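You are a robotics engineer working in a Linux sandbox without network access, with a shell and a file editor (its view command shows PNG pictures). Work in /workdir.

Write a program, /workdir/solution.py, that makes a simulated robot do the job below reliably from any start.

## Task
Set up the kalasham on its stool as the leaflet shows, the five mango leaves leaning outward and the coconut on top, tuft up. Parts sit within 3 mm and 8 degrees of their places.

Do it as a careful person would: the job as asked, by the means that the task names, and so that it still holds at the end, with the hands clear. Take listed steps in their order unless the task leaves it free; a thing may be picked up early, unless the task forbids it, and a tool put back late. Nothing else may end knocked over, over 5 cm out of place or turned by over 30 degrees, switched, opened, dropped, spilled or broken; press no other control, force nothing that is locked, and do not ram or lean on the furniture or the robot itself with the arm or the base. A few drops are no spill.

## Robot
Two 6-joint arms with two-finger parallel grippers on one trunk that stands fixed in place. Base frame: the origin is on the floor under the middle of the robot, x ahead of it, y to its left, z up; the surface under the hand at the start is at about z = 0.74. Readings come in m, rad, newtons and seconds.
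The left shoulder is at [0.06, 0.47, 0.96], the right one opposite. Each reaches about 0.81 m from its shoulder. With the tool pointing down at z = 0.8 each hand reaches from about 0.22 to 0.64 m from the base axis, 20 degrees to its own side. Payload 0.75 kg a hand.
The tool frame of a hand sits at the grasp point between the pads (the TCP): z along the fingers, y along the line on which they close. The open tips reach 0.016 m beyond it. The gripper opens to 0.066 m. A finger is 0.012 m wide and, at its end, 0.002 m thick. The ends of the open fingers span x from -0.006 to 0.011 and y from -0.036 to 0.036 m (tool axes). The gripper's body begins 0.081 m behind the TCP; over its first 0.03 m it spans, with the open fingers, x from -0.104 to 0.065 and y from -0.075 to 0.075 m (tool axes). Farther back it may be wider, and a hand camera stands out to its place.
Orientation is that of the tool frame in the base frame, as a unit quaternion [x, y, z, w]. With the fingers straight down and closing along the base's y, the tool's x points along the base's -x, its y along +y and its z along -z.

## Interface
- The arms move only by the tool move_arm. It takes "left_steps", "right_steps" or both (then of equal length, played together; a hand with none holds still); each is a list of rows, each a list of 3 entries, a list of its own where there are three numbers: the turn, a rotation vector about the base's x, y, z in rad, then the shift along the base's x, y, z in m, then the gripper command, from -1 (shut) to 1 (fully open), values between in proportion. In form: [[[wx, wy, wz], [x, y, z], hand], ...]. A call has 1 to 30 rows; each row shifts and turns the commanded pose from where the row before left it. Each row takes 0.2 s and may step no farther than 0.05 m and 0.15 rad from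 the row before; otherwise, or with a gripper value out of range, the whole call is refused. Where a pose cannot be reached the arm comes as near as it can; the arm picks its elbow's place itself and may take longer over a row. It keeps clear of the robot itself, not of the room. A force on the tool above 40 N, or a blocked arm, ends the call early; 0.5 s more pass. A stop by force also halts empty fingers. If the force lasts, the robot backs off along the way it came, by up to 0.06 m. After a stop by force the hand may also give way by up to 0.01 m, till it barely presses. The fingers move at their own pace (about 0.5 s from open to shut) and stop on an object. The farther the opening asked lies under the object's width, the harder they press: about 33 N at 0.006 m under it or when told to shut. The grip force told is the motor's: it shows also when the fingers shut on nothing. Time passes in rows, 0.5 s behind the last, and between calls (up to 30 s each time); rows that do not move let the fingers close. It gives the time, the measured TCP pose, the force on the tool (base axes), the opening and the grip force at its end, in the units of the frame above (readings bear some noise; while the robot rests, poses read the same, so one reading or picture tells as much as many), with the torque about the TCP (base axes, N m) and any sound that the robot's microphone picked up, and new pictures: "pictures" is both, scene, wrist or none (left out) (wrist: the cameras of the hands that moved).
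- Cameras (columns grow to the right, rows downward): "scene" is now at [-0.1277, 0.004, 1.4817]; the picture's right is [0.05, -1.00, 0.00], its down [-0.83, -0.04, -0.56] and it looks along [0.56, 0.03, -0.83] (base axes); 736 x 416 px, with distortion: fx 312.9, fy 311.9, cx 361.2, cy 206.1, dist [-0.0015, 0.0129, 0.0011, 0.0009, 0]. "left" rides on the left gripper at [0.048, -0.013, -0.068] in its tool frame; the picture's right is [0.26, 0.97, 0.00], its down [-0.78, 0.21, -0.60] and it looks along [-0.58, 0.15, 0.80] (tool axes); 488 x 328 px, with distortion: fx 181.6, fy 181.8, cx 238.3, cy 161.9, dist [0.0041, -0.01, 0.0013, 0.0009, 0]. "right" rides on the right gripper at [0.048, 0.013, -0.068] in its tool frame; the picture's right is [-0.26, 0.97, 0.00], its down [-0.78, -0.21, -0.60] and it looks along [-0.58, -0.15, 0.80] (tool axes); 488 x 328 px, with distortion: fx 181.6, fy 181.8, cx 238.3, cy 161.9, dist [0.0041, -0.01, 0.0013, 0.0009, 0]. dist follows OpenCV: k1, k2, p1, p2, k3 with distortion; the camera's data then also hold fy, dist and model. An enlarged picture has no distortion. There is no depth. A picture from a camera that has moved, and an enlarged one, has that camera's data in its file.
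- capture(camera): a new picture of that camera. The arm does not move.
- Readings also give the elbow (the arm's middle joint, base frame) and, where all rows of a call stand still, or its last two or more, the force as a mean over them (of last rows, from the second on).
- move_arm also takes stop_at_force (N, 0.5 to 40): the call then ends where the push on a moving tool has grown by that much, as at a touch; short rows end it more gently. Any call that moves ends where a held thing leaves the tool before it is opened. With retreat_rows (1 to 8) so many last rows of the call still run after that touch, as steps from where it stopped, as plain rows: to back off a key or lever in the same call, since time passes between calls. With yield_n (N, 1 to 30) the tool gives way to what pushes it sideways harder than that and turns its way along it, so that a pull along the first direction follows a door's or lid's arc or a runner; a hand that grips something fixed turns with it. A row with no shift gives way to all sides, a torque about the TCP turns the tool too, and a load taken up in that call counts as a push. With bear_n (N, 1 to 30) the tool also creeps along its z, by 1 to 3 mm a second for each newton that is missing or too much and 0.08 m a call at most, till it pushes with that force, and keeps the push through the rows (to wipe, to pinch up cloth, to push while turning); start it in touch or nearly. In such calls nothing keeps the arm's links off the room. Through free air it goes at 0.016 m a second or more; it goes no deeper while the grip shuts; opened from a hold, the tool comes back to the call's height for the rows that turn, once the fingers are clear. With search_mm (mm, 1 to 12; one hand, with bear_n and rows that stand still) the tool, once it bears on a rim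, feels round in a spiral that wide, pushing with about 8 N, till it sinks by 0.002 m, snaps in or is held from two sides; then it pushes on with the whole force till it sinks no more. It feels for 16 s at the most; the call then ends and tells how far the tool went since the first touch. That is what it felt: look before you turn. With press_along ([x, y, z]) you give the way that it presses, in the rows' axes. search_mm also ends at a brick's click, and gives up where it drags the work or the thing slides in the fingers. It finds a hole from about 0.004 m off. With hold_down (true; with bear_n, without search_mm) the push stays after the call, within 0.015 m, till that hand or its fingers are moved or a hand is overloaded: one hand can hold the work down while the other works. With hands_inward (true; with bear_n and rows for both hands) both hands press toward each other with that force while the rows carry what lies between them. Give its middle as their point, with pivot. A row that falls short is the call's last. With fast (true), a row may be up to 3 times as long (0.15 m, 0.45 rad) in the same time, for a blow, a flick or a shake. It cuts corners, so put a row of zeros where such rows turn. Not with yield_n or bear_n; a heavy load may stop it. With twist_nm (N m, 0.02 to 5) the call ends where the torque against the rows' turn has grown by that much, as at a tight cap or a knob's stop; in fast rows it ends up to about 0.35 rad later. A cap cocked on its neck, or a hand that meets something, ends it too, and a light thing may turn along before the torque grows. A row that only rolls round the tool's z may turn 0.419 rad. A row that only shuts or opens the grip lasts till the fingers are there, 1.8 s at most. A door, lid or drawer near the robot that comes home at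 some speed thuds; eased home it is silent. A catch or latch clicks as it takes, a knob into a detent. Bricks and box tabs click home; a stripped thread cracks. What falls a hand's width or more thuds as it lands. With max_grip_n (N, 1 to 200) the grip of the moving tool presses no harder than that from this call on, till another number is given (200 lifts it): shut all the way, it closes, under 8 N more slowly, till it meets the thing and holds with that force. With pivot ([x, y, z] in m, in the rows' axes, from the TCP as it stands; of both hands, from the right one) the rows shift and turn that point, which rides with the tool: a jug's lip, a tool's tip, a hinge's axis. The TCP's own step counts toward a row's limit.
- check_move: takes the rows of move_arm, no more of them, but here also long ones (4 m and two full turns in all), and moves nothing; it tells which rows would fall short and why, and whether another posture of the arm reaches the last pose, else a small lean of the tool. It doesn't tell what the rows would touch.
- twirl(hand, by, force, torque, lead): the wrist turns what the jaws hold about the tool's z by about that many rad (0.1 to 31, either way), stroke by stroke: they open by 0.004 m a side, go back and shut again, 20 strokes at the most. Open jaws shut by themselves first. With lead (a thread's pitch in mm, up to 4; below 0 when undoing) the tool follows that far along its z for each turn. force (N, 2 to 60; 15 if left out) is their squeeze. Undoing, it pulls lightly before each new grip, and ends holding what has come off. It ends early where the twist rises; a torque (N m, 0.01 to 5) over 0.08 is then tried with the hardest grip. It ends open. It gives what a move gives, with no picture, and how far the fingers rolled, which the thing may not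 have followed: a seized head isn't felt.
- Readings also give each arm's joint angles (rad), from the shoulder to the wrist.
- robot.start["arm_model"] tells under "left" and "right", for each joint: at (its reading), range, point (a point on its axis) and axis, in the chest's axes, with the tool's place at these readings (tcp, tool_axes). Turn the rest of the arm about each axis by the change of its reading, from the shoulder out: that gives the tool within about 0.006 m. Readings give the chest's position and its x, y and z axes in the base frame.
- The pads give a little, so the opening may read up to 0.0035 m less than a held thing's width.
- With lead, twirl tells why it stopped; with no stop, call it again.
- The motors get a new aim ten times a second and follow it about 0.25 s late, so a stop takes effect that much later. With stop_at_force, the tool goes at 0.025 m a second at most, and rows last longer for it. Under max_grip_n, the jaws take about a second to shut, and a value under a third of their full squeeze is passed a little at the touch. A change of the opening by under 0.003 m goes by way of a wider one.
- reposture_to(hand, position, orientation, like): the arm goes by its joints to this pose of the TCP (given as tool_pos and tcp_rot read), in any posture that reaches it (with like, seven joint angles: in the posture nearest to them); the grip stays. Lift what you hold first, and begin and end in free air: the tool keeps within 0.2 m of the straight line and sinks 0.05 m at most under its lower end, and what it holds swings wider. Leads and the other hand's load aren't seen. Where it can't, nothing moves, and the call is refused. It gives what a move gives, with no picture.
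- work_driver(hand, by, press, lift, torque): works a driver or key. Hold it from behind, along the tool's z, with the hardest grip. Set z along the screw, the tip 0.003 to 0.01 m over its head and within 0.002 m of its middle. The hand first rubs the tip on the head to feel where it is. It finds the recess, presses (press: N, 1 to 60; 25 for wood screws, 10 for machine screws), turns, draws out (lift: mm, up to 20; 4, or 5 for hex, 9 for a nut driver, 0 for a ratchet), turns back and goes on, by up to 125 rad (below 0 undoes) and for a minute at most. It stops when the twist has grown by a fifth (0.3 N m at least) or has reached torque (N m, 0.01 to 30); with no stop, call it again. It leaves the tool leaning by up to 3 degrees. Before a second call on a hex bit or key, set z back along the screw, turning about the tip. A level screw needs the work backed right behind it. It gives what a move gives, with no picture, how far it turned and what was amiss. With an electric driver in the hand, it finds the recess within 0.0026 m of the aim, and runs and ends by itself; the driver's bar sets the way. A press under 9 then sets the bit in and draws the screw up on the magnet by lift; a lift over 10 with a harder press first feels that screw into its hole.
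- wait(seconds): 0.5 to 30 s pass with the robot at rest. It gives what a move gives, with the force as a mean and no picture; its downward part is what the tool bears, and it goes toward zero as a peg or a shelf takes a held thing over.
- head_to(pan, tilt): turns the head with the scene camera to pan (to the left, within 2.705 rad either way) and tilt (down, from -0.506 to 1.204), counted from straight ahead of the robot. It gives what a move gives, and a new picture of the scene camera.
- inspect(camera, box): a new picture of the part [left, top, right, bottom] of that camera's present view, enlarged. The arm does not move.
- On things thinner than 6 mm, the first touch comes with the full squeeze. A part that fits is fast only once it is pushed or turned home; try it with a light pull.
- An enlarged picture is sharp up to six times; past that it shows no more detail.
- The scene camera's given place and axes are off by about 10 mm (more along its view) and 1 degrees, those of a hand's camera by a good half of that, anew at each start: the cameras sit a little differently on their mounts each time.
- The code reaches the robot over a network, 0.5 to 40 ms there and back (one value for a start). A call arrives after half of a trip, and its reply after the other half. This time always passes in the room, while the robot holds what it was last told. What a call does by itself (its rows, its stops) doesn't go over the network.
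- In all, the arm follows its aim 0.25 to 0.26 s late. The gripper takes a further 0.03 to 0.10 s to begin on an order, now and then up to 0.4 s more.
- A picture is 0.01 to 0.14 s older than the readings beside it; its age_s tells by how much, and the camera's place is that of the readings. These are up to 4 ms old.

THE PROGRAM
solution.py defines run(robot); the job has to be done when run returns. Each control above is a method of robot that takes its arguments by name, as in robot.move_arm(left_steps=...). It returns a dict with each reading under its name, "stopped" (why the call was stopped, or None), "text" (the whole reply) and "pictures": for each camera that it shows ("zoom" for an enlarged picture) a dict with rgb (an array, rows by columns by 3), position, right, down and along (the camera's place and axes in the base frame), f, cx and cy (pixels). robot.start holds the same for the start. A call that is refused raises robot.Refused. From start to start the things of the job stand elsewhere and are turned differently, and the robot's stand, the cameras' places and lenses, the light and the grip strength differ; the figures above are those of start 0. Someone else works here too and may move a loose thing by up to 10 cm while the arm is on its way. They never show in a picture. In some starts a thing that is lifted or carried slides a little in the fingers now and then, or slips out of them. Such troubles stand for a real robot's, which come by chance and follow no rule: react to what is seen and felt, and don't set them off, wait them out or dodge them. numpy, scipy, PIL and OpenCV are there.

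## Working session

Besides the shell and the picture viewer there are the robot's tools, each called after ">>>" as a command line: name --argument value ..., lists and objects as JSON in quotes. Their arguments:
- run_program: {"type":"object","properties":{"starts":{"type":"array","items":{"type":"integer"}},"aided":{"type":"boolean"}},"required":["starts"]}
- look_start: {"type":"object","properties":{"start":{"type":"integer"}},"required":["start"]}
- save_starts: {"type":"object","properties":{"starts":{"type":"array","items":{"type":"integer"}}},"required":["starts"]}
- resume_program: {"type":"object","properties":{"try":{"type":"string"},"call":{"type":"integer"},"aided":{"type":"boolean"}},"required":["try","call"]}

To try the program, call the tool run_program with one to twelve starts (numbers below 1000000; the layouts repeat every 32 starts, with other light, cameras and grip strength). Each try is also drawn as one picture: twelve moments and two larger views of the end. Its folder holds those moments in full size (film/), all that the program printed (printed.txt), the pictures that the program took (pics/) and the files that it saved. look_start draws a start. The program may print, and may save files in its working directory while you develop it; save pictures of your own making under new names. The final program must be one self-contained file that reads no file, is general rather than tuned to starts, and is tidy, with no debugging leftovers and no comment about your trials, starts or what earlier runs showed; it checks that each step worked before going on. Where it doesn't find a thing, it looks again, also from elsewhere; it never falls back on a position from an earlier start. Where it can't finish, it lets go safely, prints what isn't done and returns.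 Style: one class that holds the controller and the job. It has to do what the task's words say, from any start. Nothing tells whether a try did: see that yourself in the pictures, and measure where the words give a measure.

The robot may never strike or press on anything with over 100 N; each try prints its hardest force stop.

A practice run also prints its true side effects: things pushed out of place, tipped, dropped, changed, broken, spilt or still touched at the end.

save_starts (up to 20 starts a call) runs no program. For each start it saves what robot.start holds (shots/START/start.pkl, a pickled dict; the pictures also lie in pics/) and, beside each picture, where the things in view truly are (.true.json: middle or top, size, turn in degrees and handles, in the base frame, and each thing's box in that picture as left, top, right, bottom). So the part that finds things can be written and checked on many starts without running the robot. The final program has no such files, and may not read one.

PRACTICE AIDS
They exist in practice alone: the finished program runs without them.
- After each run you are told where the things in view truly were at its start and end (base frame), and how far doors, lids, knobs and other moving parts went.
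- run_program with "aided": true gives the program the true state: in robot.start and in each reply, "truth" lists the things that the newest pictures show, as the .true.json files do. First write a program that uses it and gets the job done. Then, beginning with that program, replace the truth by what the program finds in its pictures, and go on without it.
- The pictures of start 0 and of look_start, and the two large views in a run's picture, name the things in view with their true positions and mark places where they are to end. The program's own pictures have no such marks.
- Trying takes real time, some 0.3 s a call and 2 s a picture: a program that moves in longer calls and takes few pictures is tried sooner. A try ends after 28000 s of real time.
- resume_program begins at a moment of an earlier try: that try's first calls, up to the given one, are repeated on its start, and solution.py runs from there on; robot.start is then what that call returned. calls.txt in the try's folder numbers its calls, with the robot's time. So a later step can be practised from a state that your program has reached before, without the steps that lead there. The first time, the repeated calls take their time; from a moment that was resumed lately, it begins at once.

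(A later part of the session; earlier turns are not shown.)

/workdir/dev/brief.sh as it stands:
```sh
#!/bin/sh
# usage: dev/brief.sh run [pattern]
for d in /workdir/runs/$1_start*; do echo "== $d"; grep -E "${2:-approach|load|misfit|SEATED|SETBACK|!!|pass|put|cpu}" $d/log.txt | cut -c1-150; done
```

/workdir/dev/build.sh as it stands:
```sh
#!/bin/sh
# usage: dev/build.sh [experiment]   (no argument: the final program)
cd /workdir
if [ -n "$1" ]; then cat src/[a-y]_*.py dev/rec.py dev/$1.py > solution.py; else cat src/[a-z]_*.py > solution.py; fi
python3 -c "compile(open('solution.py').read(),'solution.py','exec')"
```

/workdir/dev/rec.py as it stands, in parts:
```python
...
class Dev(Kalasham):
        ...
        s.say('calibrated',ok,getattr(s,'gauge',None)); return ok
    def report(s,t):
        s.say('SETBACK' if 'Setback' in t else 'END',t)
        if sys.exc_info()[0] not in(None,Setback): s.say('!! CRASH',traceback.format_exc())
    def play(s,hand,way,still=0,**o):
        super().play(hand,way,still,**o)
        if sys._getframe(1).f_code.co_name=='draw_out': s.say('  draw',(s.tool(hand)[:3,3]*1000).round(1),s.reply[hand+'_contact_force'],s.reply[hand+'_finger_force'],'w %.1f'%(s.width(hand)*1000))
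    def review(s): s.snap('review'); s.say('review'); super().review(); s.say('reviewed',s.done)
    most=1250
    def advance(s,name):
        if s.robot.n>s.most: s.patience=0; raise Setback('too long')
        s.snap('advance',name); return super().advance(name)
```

>>> resume_program --try "040_start403" --call 155 --aided true

```text
start 403: the program ran to its end; ended at 577 s after 175 calls; force stops 0; side effects: none; picture: runs/041_start403/film.png
truly, at the start (base frame, m): kalasham stool middle [0.431, -0.031, 0.764], turned -13.0 degrees; brass pot ring middle [0.34, 0.167, 0.76], turned -1.0 degrees; kalasham pot middle [0.524, 0.132, 0.798], turned 94.0 degrees; marigold ring middle [0.38, 0.28, 0.757], turned -90.0 degrees; brass leaf collar middle [0.354, -0.228, 0.765], turned 153.0 degrees; enamel mango leaf middle [0.532, -0.149, 0.751], turned -36.0 degrees; enamel mango leaf middle [0.58, -0.212, 0.746], turned 58.0 degrees; enamel mango leaf middle [0.44, -0.392, 0.755], turned -78.0 degrees; enamel mango leaf middle [0.542, -0.297, 0.751], turned -127.0 degrees; enamel mango leaf middle [0.374, -0.33, 0.751], turned 154.0 degrees; turmeric coconut middle [0.535, 0.3, 0.82], turned -90.0 degrees; red felt board middle [0.45, -0.01, 0.753], turned -90.0 degrees; kalasham leaflet middle [0.755, -0.091, 0.873], turned -94.0 degrees
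truly, at the end (base frame, m): kalasham stool middle [0.431, -0.031, 0.764], turned -13.0 degrees; brass pot ring middle [0.432, -0.032, 0.783], turned 88.0 degrees; kalasham pot middle [0.432, -0.032, 0.835], turned 71.0 degrees; marigold ring middle [0.38, 0.28, 0.757], turned -90.0 degrees; brass leaf collar middle [0.355, -0.228, 0.765], turned 153.0 degrees; enamel mango leaf middle [0.533, -0.149, 0.751], turned -36.0 degrees; enamel mango leaf middle [0.581, -0.212, 0.746], turned 58.0 degrees; enamel mango leaf middle [0.44, -0.392, 0.755], turned -78.0 degrees; enamel mango leaf middle [0.542, -0.297, 0.751], turned -127.0 degrees; enamel mango leaf middle [0.374, -0.33, 0.751], turned 154.0 degrees; turmeric coconut middle [0.535, 0.3, 0.82], turned -90.0 degrees
2 done
```

```bash
cd /workdir; ls -la --time-style=full-iso runs/041_start403 | cut -c30-100 | head -14; ls -la --time-style=full-iso runs/041_start403/pics | sed -n '4,6p;$p' | cut -c30-100; grep -v "settle\|posts\|fit stool" runs/041_start403/log.txt | cut -c1-130 | head -50; nproc; uptime
```

```text
 4096 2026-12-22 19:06:01.190995750 +0000 .
 4096 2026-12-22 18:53:09.074958838 +0000 ..
 6605 1970-01-01 00:00:00.000000000 +0000 calls.txt
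 4096 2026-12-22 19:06:01.158995748 +0000 film
27836 1970-01-01 00:00:00.000000000 +0000 film.png
 4096 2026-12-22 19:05:33.670994434 +0000 fits
16596 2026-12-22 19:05:39.712841795 +0000 log.pkl
 6917 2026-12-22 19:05:39.712841795 +0000 log.txt
 4096 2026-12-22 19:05:33.384674865 +0000 pics
    7 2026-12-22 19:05:39.712841795 +0000 printed.txt
 4096 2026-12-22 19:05:33.390994420 +0000 snap
63694 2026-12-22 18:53:09.080855748 +0000 solution.py
97 1970-01-01 00:00:00.000000000 +0000 187_zoom.json
48 1970-01-01 00:00:00.000000000 +0000 187_zoom.png
97 1970-01-01 00:00:00.000000000 +0000 188_zoom.json
89 1970-01-01 00:00:00.000000000 +0000 369_zoom.png
   0  284s review
   6  301s   fit ring 0.23 0.33/109 0.32/108 moved 3.8mm 0.5° err[0 0 1] tilt 0/0
  10  314s   fit ring 0.29 0.44/103 0.35/104 moved 8.4mm 3.9° err[0 0 1] tilt 0/0
  14  325s   fit ring 0.29 0.40/110 0.36/109 moved 3.3mm 1.2° err[0 0 1] tilt 0/0
  14  325s reviewed ['ring']
  14  325s review
  19  337s   fit pot 0.78 0.86/240 0.69/75 moved 5.8mm 17.3° err[-1  0  1] tilt 17/18
  19  337s   misfit pot [ 7.6 -6.7  6.3] 17.3°
  23  349s   fit pot 0.80 0.89/238 0.78/151 moved 5.9mm 17.4° err[-1  0  1] tilt 17/18
  23  349s   misfit pot [ 8.1 -6.5  6.3] 17.4°
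  27  359s   fit pot 0.78 0.87/240 0.76/225 moved 5.9mm 17.4° err[-1  0  1] tilt 17/18
  27  359s   misfit pot [ 8.  -6.5  6.3] 17.4°
  27  359s reviewed ['ring']
  28  359s approach right pot w3 tip [26.  7. 90.] cost 0.0
  31  365s   fit pot 0.79 0.78/238 0.93/194 moved 0.9mm 0.1° err[0 1 0] tilt 17/18
  36  375s   grip right miss [ 0.2 -0.1  0.7] -> [1.8 0.1 2. ] w 2.8 F 26.0 lean 49
  36  375s   misfit marigold [ -49.   312.4 -102.3] 0.8°
  39  378s   load pot 0.74 0.79/102 0.00/0 tries 1 shift [-0.5  1.9  0.6] turn [-9. -4.  3.] w 1.8 err[-1  0  0] tilt 7/7
  42  380s   load pot 0.76 0.81/101 0.00/0 tries 1 shift [-0.1  0.3 -0.4] turn [-0. -1.  0.] w 1.8 err[-1 -1  1] tilt 1/1
  42  380s place right pot
  48  391s   fit pot 0.69 0.23/3 0.83/114 0.65/74 moved 0.7mm 0.1° err[0 0 1] tilt 1/1
  52  393s   fit pot 0.67 0.73/8 0.83/113 0.65/114 moved 0.4mm 0.5° err[-1  0  1] tilt 2/2
  56  396s   fit pot 0.64 0.70/7 0.82/113 0.62/152 moved 0.2mm 0.3° err[0 0 0] tilt 0/1
  56  396s   misfit pot [-0.2 -1.4 -0.6] 0.4°
  63  404s   fit pot 0.65 0.73/6 0.82/113 0.62/110 moved 0.4mm 0.3° err[0 0 0] tilt 2/2
  71  415s   fit pot 0.69 0.95/4 0.83/112 0.65/87 moved 0.2mm 0.2° err[-1  0  1] tilt 1/1
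  75  418s   fit pot 0.66 0.78/4 0.80/113 0.67/121 moved 0.6mm 0.5° err[0 0 1] tilt 1/1
  75  418s   misfit pot [2.5 3.  6.7] 0.7°
  80  422s   fit pot 0.66 0.74/5 0.82/111 0.64/87 moved 0.6mm 0.3° err[ 0 -1  1] tilt 1/2
  84  424s   fit pot 0.68 1.00/4 0.84/112 0.69/122 moved 0.2mm 0.4° err[0 0 1] tilt 1/1
  84  424s   misfit pot [ 1.9 -0.1  4.5] 1.0°
  96  447s   fit pot 0.64 0.83/1 0.78/122 0.64/121 0.73/73 moved 0.8mm 0.6° err[0 0 1] tilt 1/1
 103  458s   fit pot 0.64 1.00/1 0.83/113 0.67/88 0.66/159 moved 1.1mm 0.1° err[-1  0  0] tilt 0/0
 103  458s   misfit pot [-0.1 -2.2 -0.1] 0.4°
 112  472s   fit pot 0.62 0.15/1 0.77/123 0.65/153 0.65/78 moved 0.9mm 0.6° err[-1  0  1] tilt 1/1
 118  482s   fit pot 0.62 0.89/3 0.74/115 0.70/81 0.64/155 moved 1.6mm 0.9° err[ 0 -1  0] tilt 1/1
 118  482s   misfit pot [0.5 3.  7.2] 1.1°
 130  502s   fit pot 0.63 0.27/2 0.77/122 0.64/119 0.68/76 moved 1.7mm 0.9° err[0 0 2] tilt 2/2
 139  519s   fit pot 0.64 0.00/0 0.76/127 0.69/87 0.66/157 moved 0.7mm 0.4° err[0 0 1] tilt 1/1
 145  527s   fit pot 0.63 0.35/1 0.77/115 0.67/154 0.65/83 moved 0.5mm 0.2° err[0 1 1] tilt 1/1
 151  534s   fit pot 0.69 0.01/1 0.82/117 0.83/127 0.69/178 moved 1.1mm 0.4° err[0 0 0] tilt 0/0
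 151  534s   misfit pot [-0.8 -2.5 -0.9] 0.5°
 160  547s   fit pot 0.65 0.00/0 0.78/122 0.68/151 0.68/84 moved 0.7mm 0.3° err[-1  0  0] tilt 1/1
 166  554s   fit pot 0.64 0.00/0 0.74/117 0.79/132 0.60/181 moved 0.8mm 1.0° err[0 0 0] tilt 0/0
 166  554s   misfit pot [ 0.7 -0.9 -1. ] 0.4°
 167  556s   grip right miss [ 1.9 -2.2 -0.1] -> [ 1.3 -2.3 -0.7] w 11.8 F 0.0 lean 45
 173  568s   fit pot 0.63 0.00/0 0.79/134 0.64/174 moved 1.6mm 0.3° err[0 0 1] tilt 0/0
 173  568s   misfit pot [ 1.  -1.2 -1. ] 0.3°
 173  568s SEATED pot [ 1.1 -0.9]
 175  577s END Not in place: marigold, collar, leaf1, leaf2, leaf3, leaf4, leaf5, coconut.
2
 19:06:24 up  6:56,  0 users,  load average: 0.03, 0.05, 0.13
```

```bash
cd /workdir && for r in runs/039_* runs/040_* runs/036_* runs/028_*; do f=$(ls $r/snap | head -1); l=$(ls $r/snap | tail -1); echo $r $f $(stat -c %y $r/snap/$f | cut -c12-19) $l $(stat -c %y $r/snap/$l | cut -c12-19); done
```

```text
runs/039_start384 0052_advance.pkl 17:33:17 0391_see.pkl 17:43:53
runs/039_start393 0051_advance.pkl 17:33:51 0581_measure.pkl 17:57:24
runs/039_start394 0058_advance.pkl 17:33:32 0787_measure.pkl 18:07:26
runs/039_start396 0053_advance.pkl 17:33:22 0659_measure.pkl 18:01:18
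runs/039_start397 0050_advance.pkl 17:33:45 0543_measure.pkl 17:56:19
runs/039_start398 0059_advance.pkl 17:33:43 0583_measure.pkl 17:58:06
runs/040_start400 0056_advance.pkl 18:18:51 0571_measure.pkl 18:39:22
runs/040_start401 0060_advance.pkl 18:19:02 0795_measure.pkl 18:45:53
runs/040_start402 0054_advance.pkl 18:18:58 0824_see.pkl 18:48:12
runs/040_start403 0049_advance.pkl 18:18:51 0442_see.pkl 18:33:39
runs/036_start356 0059_advance.pkl 16:16:34 0590_measure.pkl 16:31:03
runs/036_start357 0052_advance.pkl 16:16:31 1732_advance.pkl 17:07:23
runs/036_start361 0059_advance.pkl 16:16:39 0574_measure.pkl 16:31:35
runs/036_start364 0061_advance.pkl 16:16:41 1662_load.pkl 17:06:22
runs/028_start136 0047_advance.pkl 06:56:11 0491_measure.pkl 07:20:35
runs/028_start139 0049_advance.pkl 06:56:27 0333_measure.pkl 07:11:51
runs/028_start140 0059_advance.pkl 06:56:37 0619_measure.pkl 07:27:11
runs/028_start148 0049_advance.pkl 06:56:33 0522_see.pkl 07:23:08
runs/028_start153 0048_advance.pkl 06:56:30 0544_see.pkl 07:23:20
runs/028_start158 0046_advance.pkl 06:55:54 0615_measure.pkl 07:29:09
```

```bash
cd /workdir && sed -i 's/    most=1250/    most=900/' dev/rec.py && dev/build.sh t1 && cp -r src /tmp/src_041
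```

```text
(no output)
```

>>> run_program --starts '[416,417,419,420,422,427,431,436,437,438,440,441]' --aided true

```text
start 416: the program ran to its end; ended at 1695 s after 868 calls; force stops 0; side effects: none; picture: runs/042_start416/film.png
truly, at the start (base frame, m): kalasham stool middle [0.497, -0.019, 0.764], turned -34.0 degrees; brass pot ring middle [0.333, 0.012, 0.759], turned 84.0 degrees; kalasham pot middle [0.525, 0.152, 0.798], turned 9.0 degrees; marigold ring middle [0.447, 0.361, 0.757], turned 4.0 degrees; brass leaf collar middle [0.376, -0.211, 0.765], turned -7.0 degrees; enamel mango leaf middle [0.553, -0.17, 0.797], turned 0.0 degrees; enamel mango leaf middle [0.428, -0.329, 0.751], turned 30.0 degrees; enamel mango leaf middle [0.583, -0.234, 0.751], turned -39.0 degrees; enamel mango leaf middle [0.61, -0.469, 0.741], turned -56.0 degrees; enamel mango leaf middle [0.577, -0.376, 0.746], turned -20.0 degrees; turmeric coconut middle [0.688, 0.288, 0.808], turned -59.0 degrees; red felt board middle [0.5, -0.01, 0.753], turned -90.0 degrees
truly, at the end (base frame, m): kalasham stool middle [0.497, -0.02, 0.764], turned -34.0 degrees; brass pot ring middle [0.497, -0.02, 0.783], turned -35.0 degrees; kalasham pot middle [0.497, -0.02, 0.835], turned -5.0 degrees; marigold ring middle [0.499, -0.021, 0.859], turned 62.0 degrees; brass leaf collar middle [0.496, -0.022, 0.885], turned -126.0 degrees; enamel mango leaf middle [0.561, -0.067, 0.932], turned -36.0 degrees; enamel mango leaf middle [0.56, 0.026, 0.932], turned 36.0 degrees; enamel mango leaf middle [0.472, 0.054, 0.932], turned 108.0 degrees; enamel mango leaf middle [0.47, -0.096, 0.932], turned -108.0 degrees; enamel mango leaf middle [0.418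, -0.022, 0.932], turned -180.0 degrees; turmeric coconut middle [0.497, -0.021, 0.95], turned -87.0 degrees
10 done

start 417: the program ran to its end; ended at 1123 s after 633 calls; force stops 0; side effects: none; picture: runs/042_start417/film.png
truly, at the start (base frame, m): kalasham stool middle [0.537, -0.031, 0.764], turned 76.0 degrees; brass pot ring middle [0.421, 0.168, 0.76], turned -80.0 degrees; kalasham pot middle [0.595, 0.169, 0.798], turned 38.0 degrees; marigold ring middle [0.387, 0.363, 0.757], turned 117.0 degrees; brass leaf collar middle [0.35, -0.231, 0.765], turned 27.0 degrees; enamel mango leaf middle [0.367, -0.018, 0.747], turned 102.0 degrees; enamel mango leaf middle [0.57, -0.198, 0.751], turned -34.0 degrees; enamel mango leaf middle [0.425, -0.328, 0.751], turned -116.0 degrees; enamel mango leaf middle [0.575, -0.361, 0.748], turned -108.0 degrees; enamel mango leaf middle [0.627, -0.357, 0.746], turned -31.0 degrees; turmeric coconut middle [0.57, 0.51, 0.774], turned 8.0 degrees; red felt board middle [0.5, -0.01, 0.753], turned -90.0 degrees
truly, at the end (base frame, m): kalasham stool middle [0.537, -0.031, 0.764], turned 76.0 degrees; brass pot ring middle [0.537, -0.032, 0.783], turned 0.0 degrees; kalasham pot middle [0.536, -0.032, 0.835], turned 8.0 degrees; marigold ring middle [0.536, -0.031, 0.859], turned 177.0 degrees; brass leaf collar middle [0.536, -0.033, 0.885], turned -52.0 degrees; enamel mango leaf middle [0.456, -0.035, 0.932], turned -178.0 degrees; enamel mango leaf middle [0.506, 0.041, 0.932], turned 110.0 degrees; enamel mango leaf middle [0.6, -0.078, 0.932], turned -33.0 degrees; enamel mango leaf middle [0.597, 0.017, 0.932], turned 38.0 degrees; enamel mango leaf middle [0.511, -0.108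, 0.932], turned -105.0 degrees; turmeric coconut middle [0.535, -0.033, 0.95], turned -162.0 degrees
10 done

start 419: the program ran to its end; ended at 1310 s after 734 calls; force stops 0; side effects: none; picture: runs/042_start419/film.png
truly, at the start (base frame, m): kalasham stool middle [0.384, -0.091, 0.764], turned -12.0 degrees; brass pot ring middle [0.441, 0.104, 0.76], turned -50.0 degrees; kalasham pot middle [0.579, -0.094, 0.798], turned 23.0 degrees; marigold ring middle [0.417, 0.245, 0.757], turned -102.0 degrees; brass leaf collar middle [0.437, -0.274, 0.765], turned 98.0 degrees; enamel mango leaf middle [0.582, -0.518, 0.741], turned -5.0 degrees; enamel mango leaf middle [0.356, -0.242, 0.746], turned -125.0 degrees; enamel mango leaf middle [0.631, -0.332, 0.746], turned -73.0 degrees; enamel mango leaf middle [0.473, -0.523, 0.741], turned -126.0 degrees; enamel mango leaf middle [0.441, -0.437, 0.746], turned -40.0 degrees; turmeric coconut middle [0.741, 0.202, 0.773], turned 74.0 degrees; red felt board middle [0.487, -0.067, 0.753], turned -88.0 degrees
truly, at the end (base frame, m): kalasham stool middle [0.384, -0.091, 0.764], turned -12.0 degrees; brass pot ring middle [0.385, -0.091, 0.783], turned 16.0 degrees; kalasham pot middle [0.385, -0.091, 0.835], turned 13.0 degrees; marigold ring middle [0.385, -0.091, 0.859], turned -21.0 degrees; brass leaf collar middle [0.385, -0.091, 0.885], turned 92.0 degrees; enamel mango leaf middle [0.448, -0.044, 0.932], turned 38.0 degrees; enamel mango leaf middle [0.357, -0.018, 0.932], turned 110.0 degrees; enamel mango leaf middle [0.305, -0.095, 0.932], turned -178.0 degrees; enamel mango leaf middle [0.45, -0.137, 0.932], turned -34.0 degrees; enamel mango leaf middle [0.36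, -0.167, 0.932], turned -106.0 degrees; turmeric coconut middle [0.385, -0.092, 0.95], turned -148.0 degrees
10 done

start 420: the program ran to its end; ended at 1699 s after 908 calls; force stops 0; side effects: kalasham leaf on the floor; picture: runs/042_start420/film.png
truly, at the start (base frame, m): kalasham stool middle [0.503, 0.001, 0.764], turned -173.0 degrees; brass pot ring middle [0.359, 0.061, 0.76], turned -148.0 degrees; kalasham pot middle [0.521, 0.184, 0.798], turned -96.0 degrees; marigold ring middle [0.386, 0.37, 0.757], turned -60.0 degrees; brass leaf collar middle [0.378, -0.232, 0.765], turned -125.0 degrees; enamel mango leaf middle [0.486, -0.116, 0.751], turned 25.0 degrees; enamel mango leaf middle [0.319, -0.044, 0.746], turned -132.0 degrees; enamel mango leaf middle [0.533, -0.302, 0.751], turned -97.0 degrees; enamel mango leaf middle [0.612, -0.237, 0.747], turned -3.0 degrees; enamel mango leaf middle [0.502, -0.417, 0.741], turned -14.0 degrees; turmeric coconut middle [0.548, 0.506, 0.773], turned -160.0 degrees; red felt board middle [0.45, -0.01, 0.753], turned -90.0 degrees; kalasham leaflet middle [0.761, -0.057, 0.873], turned -86.0 degrees
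truly, at the end (base frame, m): kalasham stool middle [0.503, 0.001, 0.764], turned -173.0 degrees; brass pot ring middle [0.503, 0.001, 0.783], turned -64.0 degrees; kalasham pot middle [0.502, 0.001, 0.835], turned -121.0 degrees; marigold ring middle [0.501, 0.001, 0.859], turned 26.0 degrees; brass leaf collar middle [0.5, 0.002, 0.885], turned 173.0 degrees; enamel mango leaf middle [0.463, 0.071, 0.932], turned 119.0 degrees; enamel mango leaf middle [0.573, -0.032, 0.932], turned -25.0 degrees; enamel mango leaf middle [0.423, -0.014, 0.932], turned -169.0 degrees; enamel mango leaf middle [0.555, 0.059, 0.932], turned 47.0 degrees; turmeric coconut middle [0.548, 0.506, 0.773], turned -160.0 degrees
8 done

start 422: the program ran to its end; ended at 1122 s after 649 calls; force stops 0; side effects: none; picture: runs/042_start422/film.png
truly, at the start (base frame, m): kalasham stool middle [0.389, -0.063, 0.764], turned -145.0 degrees; brass pot ring middle [0.31, 0.108, 0.76], turned 71.0 degrees; kalasham pot middle [0.466, 0.117, 0.798], turned 89.0 degrees; marigold ring middle [0.437, 0.297, 0.757], turned -169.0 degrees; brass leaf collar middle [0.318, -0.265, 0.765], turned -88.0 degrees; enamel mango leaf middle [0.53, -0.251, 0.751], turned -64.0 degrees; enamel mango leaf middle [0.519, -0.138, 0.751], turned 6.0 degrees; enamel mango leaf middle [0.384, -0.41, 0.751], turned 101.0 degrees; enamel mango leaf middle [0.518, -0.415, 0.746], turned -86.0 degrees; enamel mango leaf middle [0.608, -0.336, 0.747], turned 179.0 degrees; turmeric coconut middle [0.608, 0.253, 0.817], turned 73.0 degrees; red felt board middle [0.45, -0.06, 0.753], turned -90.0 degrees
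truly, at the end (base frame, m): kalasham stool middle [0.388, -0.062, 0.764], turned -145.0 degrees; brass pot ring middle [0.388, -0.062, 0.783], turned 175.0 degrees; kalasham pot middle [0.388, -0.063, 0.835], turned 69.0 degrees; marigold ring middle [0.389, -0.064, 0.859], turned -111.0 degrees; brass leaf collar middle [0.387, -0.064, 0.885], turned 163.0 degrees; enamel mango leaf middle [0.363, 0.011, 0.932], turned 109.0 degrees; enamel mango leaf middle [0.309, -0.067, 0.932], turned -179.0 degrees; enamel mango leaf middle [0.365, -0.14, 0.932], turned -107.0 degrees; enamel mango leaf middle [0.451, -0.017, 0.932], turned 37.0 degrees; enamel mango leaf middle [0.451, -0.112, 0.932], turned -35.0 degrees; turmeric coconut middle [0.388, -0.064, 0.95], turned 41.0 degrees
10 done

start 427: the program ran to its end; ended at 1537 s after 812 calls; force stops 0; side effects: none; picture: runs/042_start427/film.png
truly, at the start (base frame, m): kalasham stool middle [0.559, -0.071, 0.764], turned -12.0 degrees; brass pot ring middle [0.326, 0.055, 0.757], turned 126.0 degrees; kalasham pot middle [0.538, 0.097, 0.798], turned -110.0 degrees; marigold ring middle [0.407, 0.326, 0.757], turned 16.0 degrees; brass leaf collar middle [0.356, -0.207, 0.765], turned 87.0 degrees; enamel mango leaf middle [0.515, -0.468, 0.754], turned 87.0 degrees; enamel mango leaf middle [0.452, -0.408, 0.746], turned 70.0 degrees; enamel mango leaf middle [0.618, -0.425, 0.746], turned -115.0 degrees; enamel mango leaf middle [0.584, -0.256, 0.751], turned -143.0 degrees; enamel mango leaf middle [0.553, -0.385, 0.75], turned 80.0 degrees; turmeric coconut middle [0.646, 0.232, 0.817], turned 145.0 degrees; red felt board middle [0.5, -0.06, 0.753], turned -90.0 degrees
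truly, at the end (base frame, m): kalasham stool middle [0.557, -0.072, 0.764], turned -12.0 degrees; brass pot ring middle [0.558, -0.073, 0.783], turned 83.0 degrees; kalasham pot middle [0.557, -0.072, 0.835], turned -165.0 degrees; marigold ring middle [0.557, -0.072, 0.859], turned 82.0 degrees; brass leaf collar middle [0.557, -0.072, 0.885], turned 24.0 degrees; enamel mango leaf middle [0.616, -0.02, 0.932], turned 42.0 degrees; enamel mango leaf middle [0.54, -0.15, 0.932], turned -102.0 degrees; enamel mango leaf middle [0.625, -0.113, 0.932], turned -30.0 degrees; enamel mango leaf middle [0.478, -0.081, 0.932], turned -174.0 degrees; enamel mango leaf middle [0.525, 0.0, 0.932], turned 114.0 degrees; turmeric coconut middle [0.557, -0.073, 0.95], turned 91.0 degrees
10 done

start 431: the program ran to its end; ended at 1320 s after 701 calls; force stops 0; side effects: none; picture: runs/042_start431/film.png
truly, at the start (base frame, m): kalasham stool middle [0.503, -0.011, 0.764], turned 9.0 degrees; brass pot ring middle [0.406, 0.127, 0.76], turned -68.0 degrees; kalasham pot middle [0.546, 0.208, 0.798], turned -130.0 degrees; marigold ring middle [0.348, 0.353, 0.757], turned 122.0 degrees; brass leaf collar middle [0.371, -0.293, 0.765], turned -63.0 degrees; enamel mango leaf middle [0.561, -0.191, 0.751], turned -116.0 degrees; enamel mango leaf middle [0.339, -0.125, 0.751], turned 177.0 degrees; enamel mango leaf middle [0.503, -0.399, 0.747], turned 109.0 degrees; enamel mango leaf middle [0.337, -0.042, 0.751], turned 76.0 degrees; enamel mango leaf middle [0.557, -0.484, 0.741], turned -86.0 degrees; turmeric coconut middle [0.482, 0.499, 0.773], turned 126.0 degrees; red felt board middle [0.452, -0.03, 0.753], turned -89.0 degrees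; kalasham leaflet middle [0.734, -0.069, 0.873], turned -88.0 degrees
truly, at the end (base frame, m): kalasham stool middle [0.502, -0.011, 0.764], turned 9.0 degrees; brass pot ring middle [0.502, -0.01, 0.783], turned 29.0 degrees; kalasham pot middle [0.502, -0.011, 0.835], turned -166.0 degrees; marigold ring middle [0.501, -0.012, 0.859], turned -111.0 degrees; brass leaf collar middle [0.501, -0.012, 0.885], turned -117.0 degrees; enamel mango leaf middle [0.423, -0.023, 0.932], turned -171.0 degrees; enamel mango leaf middle [0.466, 0.059, 0.932], turned 117.0 degrees; enamel mango leaf middle [0.489, -0.09, 0.932], turned -99.0 degrees; enamel mango leaf middle [0.572, -0.048, 0.932], turned -27.0 degrees; enamel mango leaf middle [0.557, 0.044, 0.932], turned 45.0 degrees; turmeric coconut middle [0.501, -0.012, 0.95], turned 173.0 degrees
10 done

start 436: the program ran to its end; ended at 1381 s after 719 calls; force stops 0; side effects: none; picture: runs/042_start436/film.png
truly, at the start (base frame, m): kalasham stool middle [0.538, 0.027, 0.764], turned -159.0 degrees; brass pot ring middle [0.318, 0.151, 0.757], turned -178.0 degrees; kalasham pot middle [0.596, 0.378, 0.793], turned -136.0 degrees; marigold ring middle [0.412, 0.286, 0.757], turned 146.0 degrees; brass leaf collar middle [0.388, -0.275, 0.765], turned 5.0 degrees; enamel mango leaf middle [0.364, -0.125, 0.746], turned -154.0 degrees; enamel mango leaf middle [0.409, -0.365, 0.751], turned -44.0 degrees; enamel mango leaf middle [0.533, -0.327, 0.751], turned -131.0 degrees; enamel mango leaf middle [0.639, -0.351, 0.747], turned -84.0 degrees; enamel mango leaf middle [0.553, -0.185, 0.751], turned 109.0 degrees; turmeric coconut middle [0.383, 0.03, 0.817], turned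 96.0 degrees; red felt board middle [0.492, -0.059, 0.753], turned -91.0 degrees
truly, at the end (base frame, m): kalasham stool middle [0.539, 0.027, 0.764], turned -159.0 degrees; brass pot ring middle [0.54, 0.027, 0.783], turned 0.0 degrees; kalasham pot middle [0.539, 0.026, 0.835], turned 112.0 degrees; marigold ring middle [0.539, 0.025, 0.859], turned -152.0 degrees; brass leaf collar middle [0.539, 0.025, 0.885], turned 165.0 degrees; enamel mango leaf middle [0.602, 0.073, 0.932], turned 40.0 degrees; enamel mango leaf middle [0.607, -0.016, 0.932], turned -33.0 degrees; enamel mango leaf middle [0.461, 0.02, 0.932], turned -177.0 degrees; enamel mango leaf middle [0.51, 0.098, 0.932], turned 111.0 degrees; enamel mango leaf middle [0.52, -0.052, 0.932], turned -105.0 degrees; turmeric coconut middle [0.54, 0.024, 0.95], turned 89.0 degrees
10 done

start 437: the program ran to its end; ended at 1760 s after 995 calls; force stops 0; side effects: none; picture: runs/042_start437/film.png
truly, at the start (base frame, m): kalasham stool middle [0.355, 0.001, 0.764], turned -160.0 degrees; brass pot ring middle [0.301, 0.16, 0.76], turned -179.0 degrees; kalasham pot middle [0.522, 0.208, 0.798], turned 65.0 degrees; marigold ring middle [0.418, 0.375, 0.757], turned -36.0 degrees; brass leaf collar middle [0.35, -0.176, 0.765], turned -92.0 degrees; enamel mango leaf middle [0.509, -0.035, 0.751], turned 9.0 degrees; enamel mango leaf middle [0.472, -0.475, 0.741], turned -45.0 degrees; enamel mango leaf middle [0.497, 0.035, 0.751], turned -18.0 degrees; enamel mango leaf middle [0.511, -0.101, 0.751], turned 97.0 degrees; enamel mango leaf middle [0.387, -0.253, 0.751], turned 104.0 degrees; turmeric coconut middle [0.595, 0.5, 0.774], turned 45.0 degrees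; red felt board middle [0.439, -0.003, 0.753], turned -92.0 degrees
truly, at the end (base frame, m): kalasham stool middle [0.354, 0.001, 0.764], turned -160.0 degrees; brass pot ring middle [0.353, 0.001, 0.783], turned -28.0 degrees; kalasham pot middle [0.352, 0.001, 0.835], turned 38.0 degrees; marigold ring middle [0.352, 0.001, 0.859], turned -7.0 degrees; brass leaf collar middle [0.351, 0.002, 0.885], turned 165.0 degrees; enamel mango leaf middle [0.318, 0.178, 0.746], turned 173.0 degrees; enamel mango leaf middle [0.365, 0.256, 0.751], turned -110.0 degrees; enamel mango leaf middle [0.446, 0.216, 0.751], turned 47.0 degrees; enamel mango leaf middle [0.427, 0.124, 0.75], turned -152.0 degrees; enamel mango leaf middle [0.309, -0.259, 0.748], turned 126.0 degrees; turmeric coconut middle [0.595, 0.5, 0.774], turned 45.0 degrees
4 done

start 438: the program ran to its end; ended at 1184 s after 657 calls; force stops 0; side effects: none; picture: runs/042_start438/film.png
truly, at the start (base frame, m): kalasham stool middle [0.38, -0.092, 0.764], turned 114.0 degrees; brass pot ring middle [0.618, -0.077, 0.76], turned 46.0 degrees; kalasham pot middle [0.605, 0.083, 0.798], turned 98.0 degrees; marigold ring middle [0.38, 0.283, 0.757], turned -113.0 degrees; brass leaf collar middle [0.389, -0.359, 0.765], turned 167.0 degrees; enamel mango leaf middle [0.545, -0.223, 0.751], turned 147.0 degrees; enamel mango leaf middle [0.588, -0.199, 0.751], turned -27.0 degrees; enamel mango leaf middle [0.575, -0.459, 0.746], turned 49.0 degrees; enamel mango leaf middle [0.436, -0.478, 0.751], turned -139.0 degrees; enamel mango leaf middle [0.545, -0.303, 0.762], turned 166.0 degrees; turmeric coconut middle [0.579, 0.281, 0.817], turned 14.0 degrees; red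 felt board middle [0.496, -0.092, 0.753], turned -91.0 degrees
truly, at the end (base frame, m): kalasham stool middle [0.38, -0.092, 0.764], turned 114.0 degrees; brass pot ring middle [0.379, -0.093, 0.783], turned 148.0 degrees; kalasham pot middle [0.38, -0.093, 0.835], turned 71.0 degrees; marigold ring middle [0.381, -0.094, 0.859], turned -34.0 degrees; brass leaf collar middle [0.379, -0.094, 0.885], turned -51.0 degrees; enamel mango leaf middle [0.349, -0.021, 0.932], turned 111.0 degrees; enamel mango leaf middle [0.358, -0.17, 0.932], turned -105.0 degrees; enamel mango leaf middle [0.446, -0.137, 0.932], turned -33.0 degrees; enamel mango leaf middle [0.3, -0.098, 0.932], turned -177.0 degrees; enamel mango leaf middle [0.44, -0.044, 0.932], turned 39.0 degrees; turmeric coconut middle [0.378, -0.094, 0.95], turned -70.0 degrees
10 done

start 440: the program ran to its end; ended at 1264 s after 684 calls; force stops 0; side effects: none; picture: runs/042_start440/film.png
truly, at the start (base frame, m): kalasham stool middle [0.479, -0.038, 0.764], turned -8.0 degrees; brass pot ring middle [0.618, -0.046, 0.76], turned -177.0 degrees; kalasham pot middle [0.576, 0.131, 0.798], turned -81.0 degrees; marigold ring middle [0.361, 0.303, 0.757], turned 51.0 degrees; brass leaf collar middle [0.423, -0.216, 0.765], turned -52.0 degrees; enamel mango leaf middle [0.474, -0.443, 0.747], turned -40.0 degrees; enamel mango leaf middle [0.574, -0.23, 0.751], turned -30.0 degrees; enamel mango leaf middle [0.568, -0.496, 0.741], turned -37.0 degrees; enamel mango leaf middle [0.613, -0.387, 0.747], turned 155.0 degrees; enamel mango leaf middle [0.392, -0.342, 0.751], turned -154.0 degrees; turmeric coconut middle [0.578, 0.33, 0.817], turned 165.0 degrees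; red felt board middle [0.492, -0.056, 0.753], turned -90.0 degrees; kalasham leaflet middle [0.773, -0.136, 0.873], turned -91.0 degrees
truly, at the end (base frame, m): kalasham stool middle [0.479, -0.038, 0.764], turned -8.0 degrees; brass pot ring middle [0.479, -0.039, 0.783], turned -131.0 degrees; kalasham pot middle [0.479, -0.04, 0.835], turned -89.0 degrees; marigold ring middle [0.479, -0.04, 0.859], turned 138.0 degrees; brass leaf collar middle [0.479, -0.042, 0.885], turned -64.0 degrees; enamel mango leaf middle [0.468, 0.037, 0.932], turned 98.0 degrees; enamel mango leaf middle [0.401, -0.028, 0.932], turned 170.0 degrees; enamel mango leaf middle [0.55, -0.006, 0.932], turned 26.0 degrees; enamel mango leaf middle [0.442, -0.111, 0.932], turned -118.0 degrees; enamel mango leaf middle [0.534, -0.098, 0.932], turned -46.0 degrees; turmeric coconut middle [0.48, -0.041, 0.95], turned 80.0 degrees
10 done

start 441: the program ran to its end; ended at 1293 s after 749 calls; force stops 0; side effects: none; picture: runs/042_start441/film.png
truly, at the start (base frame, m): kalasham stool middle [0.345, -0.005, 0.764], turned 85.0 degrees; brass pot ring middle [0.304, 0.155, 0.76], turned -122.0 degrees; kalasham pot middle [0.513, 0.106, 0.798], turned -1.0 degrees; marigold ring middle [0.318, 0.316, 0.757], turned 30.0 degrees; brass leaf collar middle [0.28, -0.165, 0.763], turned -97.0 degrees; enamel mango leaf middle [0.413, -0.163, 0.762], turned -129.0 degrees; enamel mango leaf middle [0.368, -0.368, 0.746], turned -70.0 degrees; enamel mango leaf middle [0.52, -0.025, 0.751], turned 170.0 degrees; enamel mango leaf middle [0.557, -0.303, 0.75], turned 6.0 degrees; enamel mango leaf middle [0.486, -0.398, 0.747], turned 82.0 degrees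; turmeric coconut middle [0.734, 0.322, 0.774], turned 40.0 degrees; red felt board middle [0.45, -0.01, 0.753], turned -90.0 degrees; kalasham leaflet middle [0.757, -0.082, 0.873], turned -95.0 degrees
truly, at the end (base frame, m): kalasham stool middle [0.345, -0.005, 0.764], turned 85.0 degrees; brass pot ring middle [0.344, -0.005, 0.783], turned -64.0 degrees; kalasham pot middle [0.343, -0.006, 0.835], turned -19.0 degrees; marigold ring middle [0.343, -0.005, 0.859], turned 161.0 degrees; brass leaf collar middle [0.342, -0.007, 0.885], turned -131.0 degrees; enamel mango leaf middle [0.264, 0.001, 0.932], turned 175.0 degrees; enamel mango leaf middle [0.401, -0.06, 0.932], turned -41.0 degrees; enamel mango leaf middle [0.311, -0.079, 0.932], turned -113.0 degrees; enamel mango leaf middle [0.411, 0.033, 0.932], turned 31.0 degrees; enamel mango leaf middle [0.326, 0.071, 0.932], turned 103.0 degrees; turmeric coconut middle [0.343, -0.006, 0.95], turned -142.0 degrees
10 done
```

```bash
cd /workdir; dev/brief.sh 042 "SETB|!!|put|CENTRE|PUSH|BARRED|SWIVEL|END" | cut -c1-135 | sed 's/SETBACK Setback: //; s/stopped in row/row/g' | head -170
```

```text
== /workdir/runs/042_start416
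!! call 322 row 4 (right hand): the held thing left the tool; the commanded pose is now the measured one ['heard: thud, thud
 322  534s the right arm stopped: row 4 (right hand): the held thing left the tool; the commanded pose is n
 588 1049s the fingers shut to 2 mm instead of 8.
 605 1102s the leaf is not where it was.
 626 1168s the leaf is not where it was.
 739 1422s the coconut and the collar cannot be made out together.
 760 1480s the coconut and the collar cannot be made out together.
 858 1669s the coconut does not sit well.
 868 1694s END The kalasham is set up.
== /workdir/runs/042_start417
 533  955s put down left
 633 1123s END The kalasham is set up.
== /workdir/runs/042_start419
 190  331s the marigold does not sit well.
 205  373s CENTRE marigold
!! call 236 row 11 (right hand): the held thing left the tool; the commanded pose is now the measured one []
 238  438s the right arm stopped: row 11 (right hand): the held thing left the tool; the commanded pose is 
 285  500s the collar does not sit well.
!! call 361 row 6 (right hand): the held thing left the tool; the commanded pose is now the measured one ['heard: thud, thud
 361  625s the right arm stopped: row 6 (right hand): the held thing left the tool; the commanded pose is n
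 612 1074s SWIVEL coconut 150
 624 1109s SWIVEL coconut 75
 725 1290s the coconut does not sit well.
 734 1310s END The kalasham is set up.
== /workdir/runs/042_start420
!! call 289 row 9 (right hand): the held thing left the tool; the commanded pose is now the measured one []
 289  478s the right arm stopped: row 9 (right hand): the held thing left the tool; the commanded pose is n
!! call 513 row 18 (left hand): the held thing left the tool; the commanded pose is now the measured one ['heard: thud, thud
 513  904s the left arm stopped: row 18 (left hand): the held thing left the tool; the commanded pose is no
 541  970s the fingers shut to 2 mm instead of 8.
 556 1017s PUSH right leaf2 [ 0.49  -0.093  0.752] [-0.107 -0.05 ] lean 32 z 0.754
 663 1214s the leaf is not where it was.
 743 1377s the leaf is not to be found.
 821 1523s the leaf is not to be found.
 899 1674s the leaf is not to be found.
 908 1699s too long.
 908 1699s END Not in place: leaf3, coconut.
== /workdir/runs/042_start422
 310  500s the leaf and the collar cannot be made out together.
 649 1122s END The kalasham is set up.
== /workdir/runs/042_start427
 221  384s the marigold does not sit well.
 236  430s CENTRE marigold
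!! call 498 row 7 (right hand): the held thing left the tool; the commanded pose is now the measured one []
 500  941s the right arm stopped: row 7 (right hand): the held thing left the tool; the commanded pose is n
 757 1413s the left hand cannot reach there.
 812 1538s END The kalasham is set up.
== /workdir/runs/042_start431
 168  297s the marigold does not sit well.
!! call 191 row 11 (right hand): the held thing left the tool; the commanded pose is now the measured one []
 191  344s the right arm stopped: row 11 (right hand): the held thing left the tool; the commanded pose is 
!! call 236 row 5 (right hand): the held thing left the tool; the commanded pose is now the measured one []
 236  434s the right arm stopped: row 5 (right hand): the held thing left the tool; the commanded pose is n
 614 1145s the leaf does not sit well.
 642 1221s put down left
 701 1320s END The kalasham is set up.
== /workdir/runs/042_start436
!! call 67 row 8 (left hand): the held thing left the tool; the commanded pose is now the measured one []
  69  144s the left arm stopped: row 8 (left hand): the held thing left the tool; the commanded pose is now
 612 1132s SWIVEL coconut -45
 616 1152s the left hand cannot reach there.
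 640 1220s put down right
 719 1381s END The kalasham is set up.
== /workdir/runs/042_start437
 524  938s put down left
 547  980s put down left
 567 1019s put down left
 591 1072s put down right
 614 1118s put down left
 708 1261s the collar and the pot cannot be made out together.
 834 1460s the collar does not sit well.
 984 1725s the collar does not sit well.
 995 1760s too long.
 995 1760s END Not in place: leaf1, leaf2, leaf3, leaf4, leaf5, coconut.
== /workdir/runs/042_start438
!! call 105 row 9 (left hand): the held thing left the tool; the commanded pose is now the measured one []
 107  188s the left arm stopped: row 9 (left hand): the held thing left the tool; the commanded pose is now
 249  388s the collar does not sit well.
 334  563s the leaf and the collar cannot be made out together.
 657 1184s END The kalasham is set up.
== /workdir/runs/042_start440
 187  305s the marigold does not sit well.
 202  356s CENTRE marigold
 684 1264s END The kalasham is set up.
== /workdir/runs/042_start441
 631 1080s SWIVEL coconut 135
 645 1119s SWIVEL coconut 60
 749 1293s END The kalasham is set up.
```

```bash
cd /workdir && grep -n "review$" runs/042_start437/log.txt | head; awk '$1>=470 && $1<=530' runs/042_start437/log.txt | grep -v "settle\|posts" | cut -c1-140 | tail -62; grep "SEATED" runs/042_start437/log.txt
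```

```text
261: 487  836s review
407: 712 1272s review
476: 834 1460s review
558: 984 1725s review
 471  820s   fit leaf3 0.57 0.00/0 0.89/51 0.47/79 moved 5.6mm 1.8° err[ 1 -1  2] tilt 1/1
 471  820s   fit collar 0.69 0.77/60 0.70/227 0.78/217 moved 0.8mm 0.3° err[0 0 2] tilt 0/0
 477  828s   fit leaf3 0.60 0.00/0 0.80/51 0.57/77 moved 1.1mm 0.7° err[ 0 -1  1] tilt 1/1
 477  828s   fit collar 0.68 0.83/89 0.68/217 0.78/220 moved 0.6mm 0.2° err[0 0 2] tilt 0/0
 481  831s   fit leaf3 0.65 0.00/0 0.84/34 0.64/60 moved 1.2mm 0.8° err[ 0 -2  2] tilt 1/1
 481  831s   fit collar 0.67 0.81/132 0.67/207 0.79/219 moved 0.7mm 0.2° err[ 0 -1  2] tilt 0/0
 481  831s   misfit leaf3 [-0.6 -0.2  2.3] 0.4°
 483  834s   grip left miss [-1.  -0.8  3.3] -> [-1.6 -0.3 -0.2] w 11.8 F 0.1 lean 48
 487  836s   fit leaf3 0.49 0.90/8 0.42/43 0.65/81 moved 3.5mm 1.1° err[ 0  0 -1] tilt 1/4
 487  836s   fit collar 0.68 0.79/189 0.65/249 0.80/215 moved 0.5mm 0.4° err[-1 -1  2] tilt 1/0
 487  836s   misfit leaf3 [-2.2  1.2 -1.9] 1.2°
 487  836s SEATED leaf3 
 487  836s review
 490  845s   fit stool 0.75 0.75/155 moved 0.0mm 0.0° err[1 0 0] tilt 0/0
 498  871s   fit pot 0.55 0.93/65 0.38/26 0.75/49 moved 4.7mm 0.0° err[ 2  0 -4] tilt 0/0
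 498  871s   fit stool 0.73 0.76/155 0.52/37 0.79/63 moved 0.2mm 0.0° err[1 0 0] tilt 0/0
 498  871s   misfit pot [ 1.1 -0.8 -4.5] 0.0°
 498  871s   fit marigold 0.61 0.83/43 0.43/24 0.64/21 moved 1.5mm 2.5° err[ 3  1 -6] tilt 2/1
 498  871s   fit pot 0.50 0.93/65 0.29/21 0.80/52 moved 0.1mm 0.0° err[ 2  0 -4] tilt 0/0
 498  871s   misfit marigold [ 0.2  0.7 -1.3] 2.5°
 498  871s   fit collar 0.63 0.77/309 0.60/305 0.70/310 moved 3.8mm 1.5° err[ 1 -1  0] tilt 1/0
 498  871s   fit pot 0.52 0.93/65 0.42/19 0.80/52 moved 0.1mm 0.0° err[ 2  0 -4] tilt 0/0
 498  871s   misfit collar [-0.6 -0.6  3.6] 5.1°
 498  871s   fit leaf1 0.65 0.83/87 0.88/34 0.56/76 moved 4.8mm 3.9° err[ 0  0 -2] tilt 3/4
 498  871s   fit collar 0.65 0.78/317 0.64/284 0.70/317 moved 0.1mm 0.0° err[ 1 -1  1] tilt 1/0
 498  871s   misfit leaf1 [ 0.1  0.  -1.7] 3.9°
 498  871s   fit leaf5 0.66 0.84/90 0.47/25 0.75/24 moved 1.7mm 2.6° err[-3  1  3] tilt 2/4
 498  871s   fit collar 0.65 0.78/316 0.63/288 0.71/317 moved 0.1mm 0.0° err[ 1 -1  1] tilt 1/0
 498  871s   misfit leaf5 [-1.8 -0.1  2.4] 2.6°
 498  871s   fit leaf2 0.65 0.84/57 0.64/36 0.76/31 moved 2.1mm 3.4° err[ 1  1 -1] tilt 4/4
 498  871s   fit collar 0.65 0.78/316 0.63/289 0.71/317 moved 0.1mm 0.0° err[ 1 -1  1] tilt 1/0
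 498  871s   misfit leaf2 [-0.6  0.8  1.3] 3.6°
 498  871s   fit leaf4 0.67 0.81/56 0.70/21 0.70/31 moved 1.7mm 2.6° err[-1 -2  0] tilt 3/4
 498  871s   fit collar 0.65 0.78/317 0.63/291 0.71/317 moved 0.1mm 0.0° err[ 1 -1  1] tilt 1/0
 498  871s   misfit leaf4 [-0.3 -0.4  1.4] 2.6°
 498  871s   fit leaf3 0.84 0.96/37 0.88/73 0.93/34 moved 2.3mm 2.1° err[ 2  0 -1] tilt 3/4
 498  871s   fit collar 0.65 0.78/312 0.63/291 0.72/312 moved 0.1mm 0.0° err[ 1 -1  1] tilt 1/0
 498  871s   misfit leaf3 [0.1 0.6 1.4] 2.2°
 502  892s   fit collar 0.72 0.77/314 0.82/296 moved 4.4mm 1.3° err[ 1 -1  1] tilt 1/0
 502  892s   fit pot 0.62 0.93/65 0.67/4 moved 0.1mm 0.0° err[ 2  0 -4] tilt 0/0
 502  892s   misfit collar [-1.1 -0.6  4.1] 5.1°
 506  905s   fit collar 0.72 0.77/315 0.80/298 moved 4.9mm 1.3° err[ 0 -1  1] tilt 1/0
 506  905s   fit pot 0.65 0.93/65 0.00/0 moved 0.0mm 0.0° err[ 2  0 -4] tilt 0/0
 506  905s   misfit collar [-1.4 -0.6  4.5] 5.0°
 506  905s reviewed ['ring', 'pot', 'marigold', 'leaf1', 'leaf5', 'leaf2', 'leaf4', 'leaf3']
 506  905s approach left leaf3 w34 tip [19.  0. 45.] cost 7.4
 509  916s   fit leaf3 0.72 0.72/75 0.86/37 moved 0.8mm 0.6° err[ 2  0 -1] tilt 3/4
 515  928s   grip left miss [ 0.5 -1.8 -0. ] -> [ 0.3 -1.8 -0.2] w 32.1 F 33.1 lean 2
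 516  929s   draw [284.5   4.7 946.6] [-3.1, 7.3, 0.8] 7.2 w 33.2
 517  930s   draw [285.4   4.  950.3] [-2.4, 5.5, -2.8] 7.4 w 33.0
 518  932s   draw [285.3   3.8 955.9] [-1.3, 1.3, -4.0] 7.6 w 33.0
 519  933s   draw [285.1   4.1 961.3] [1.3, 0.1, -4.2] 6.9 w 33.0
 520  934s   draw [285.2   3.4 968.1] [2.7, -3.9, -2.9] 7.0 w 33.0
 521  935s   draw [285.9   2.  971.3] [5.5, -9.3, 0.1] 31.3 w 32.1
 524  938s   load leaf3 0.83 0.88/65 0.65/6 tries 1 shift [-1.6 -0.1  1.4] turn [-1. -2. -1.] w 32.1 err[ 0  0 -2] tilt 2/4
 524  938s put down left
 528  950s   grip left miss [ 0.4 -0.8  0.4] -> [ 0.8 -1.1 -0.1] w 42.3 F 0.0 lean 2
 529  952s approach left leaf4 w2 tip [ 7. -5. 36.] cost 2.5
  93  169s SEATED ring [-0.1 -0.1]
 144  240s SEATED pot [-0.9 -0.3]
 179  296s SEATED marigold [-1.3 -0.1]
 241  375s SEATED collar [-1.7 -0.6]
 281  436s SEATED leaf1 
 321  501s SEATED leaf5 
 383  653s SEATED leaf2 
 434  745s SEATED leaf4 
 487  836s SEATED leaf3 
 834 1460s NOT SEATED collar [-3.3  0.8]
 984 1725s NOT SEATED collar [-2.2  0.5]
```

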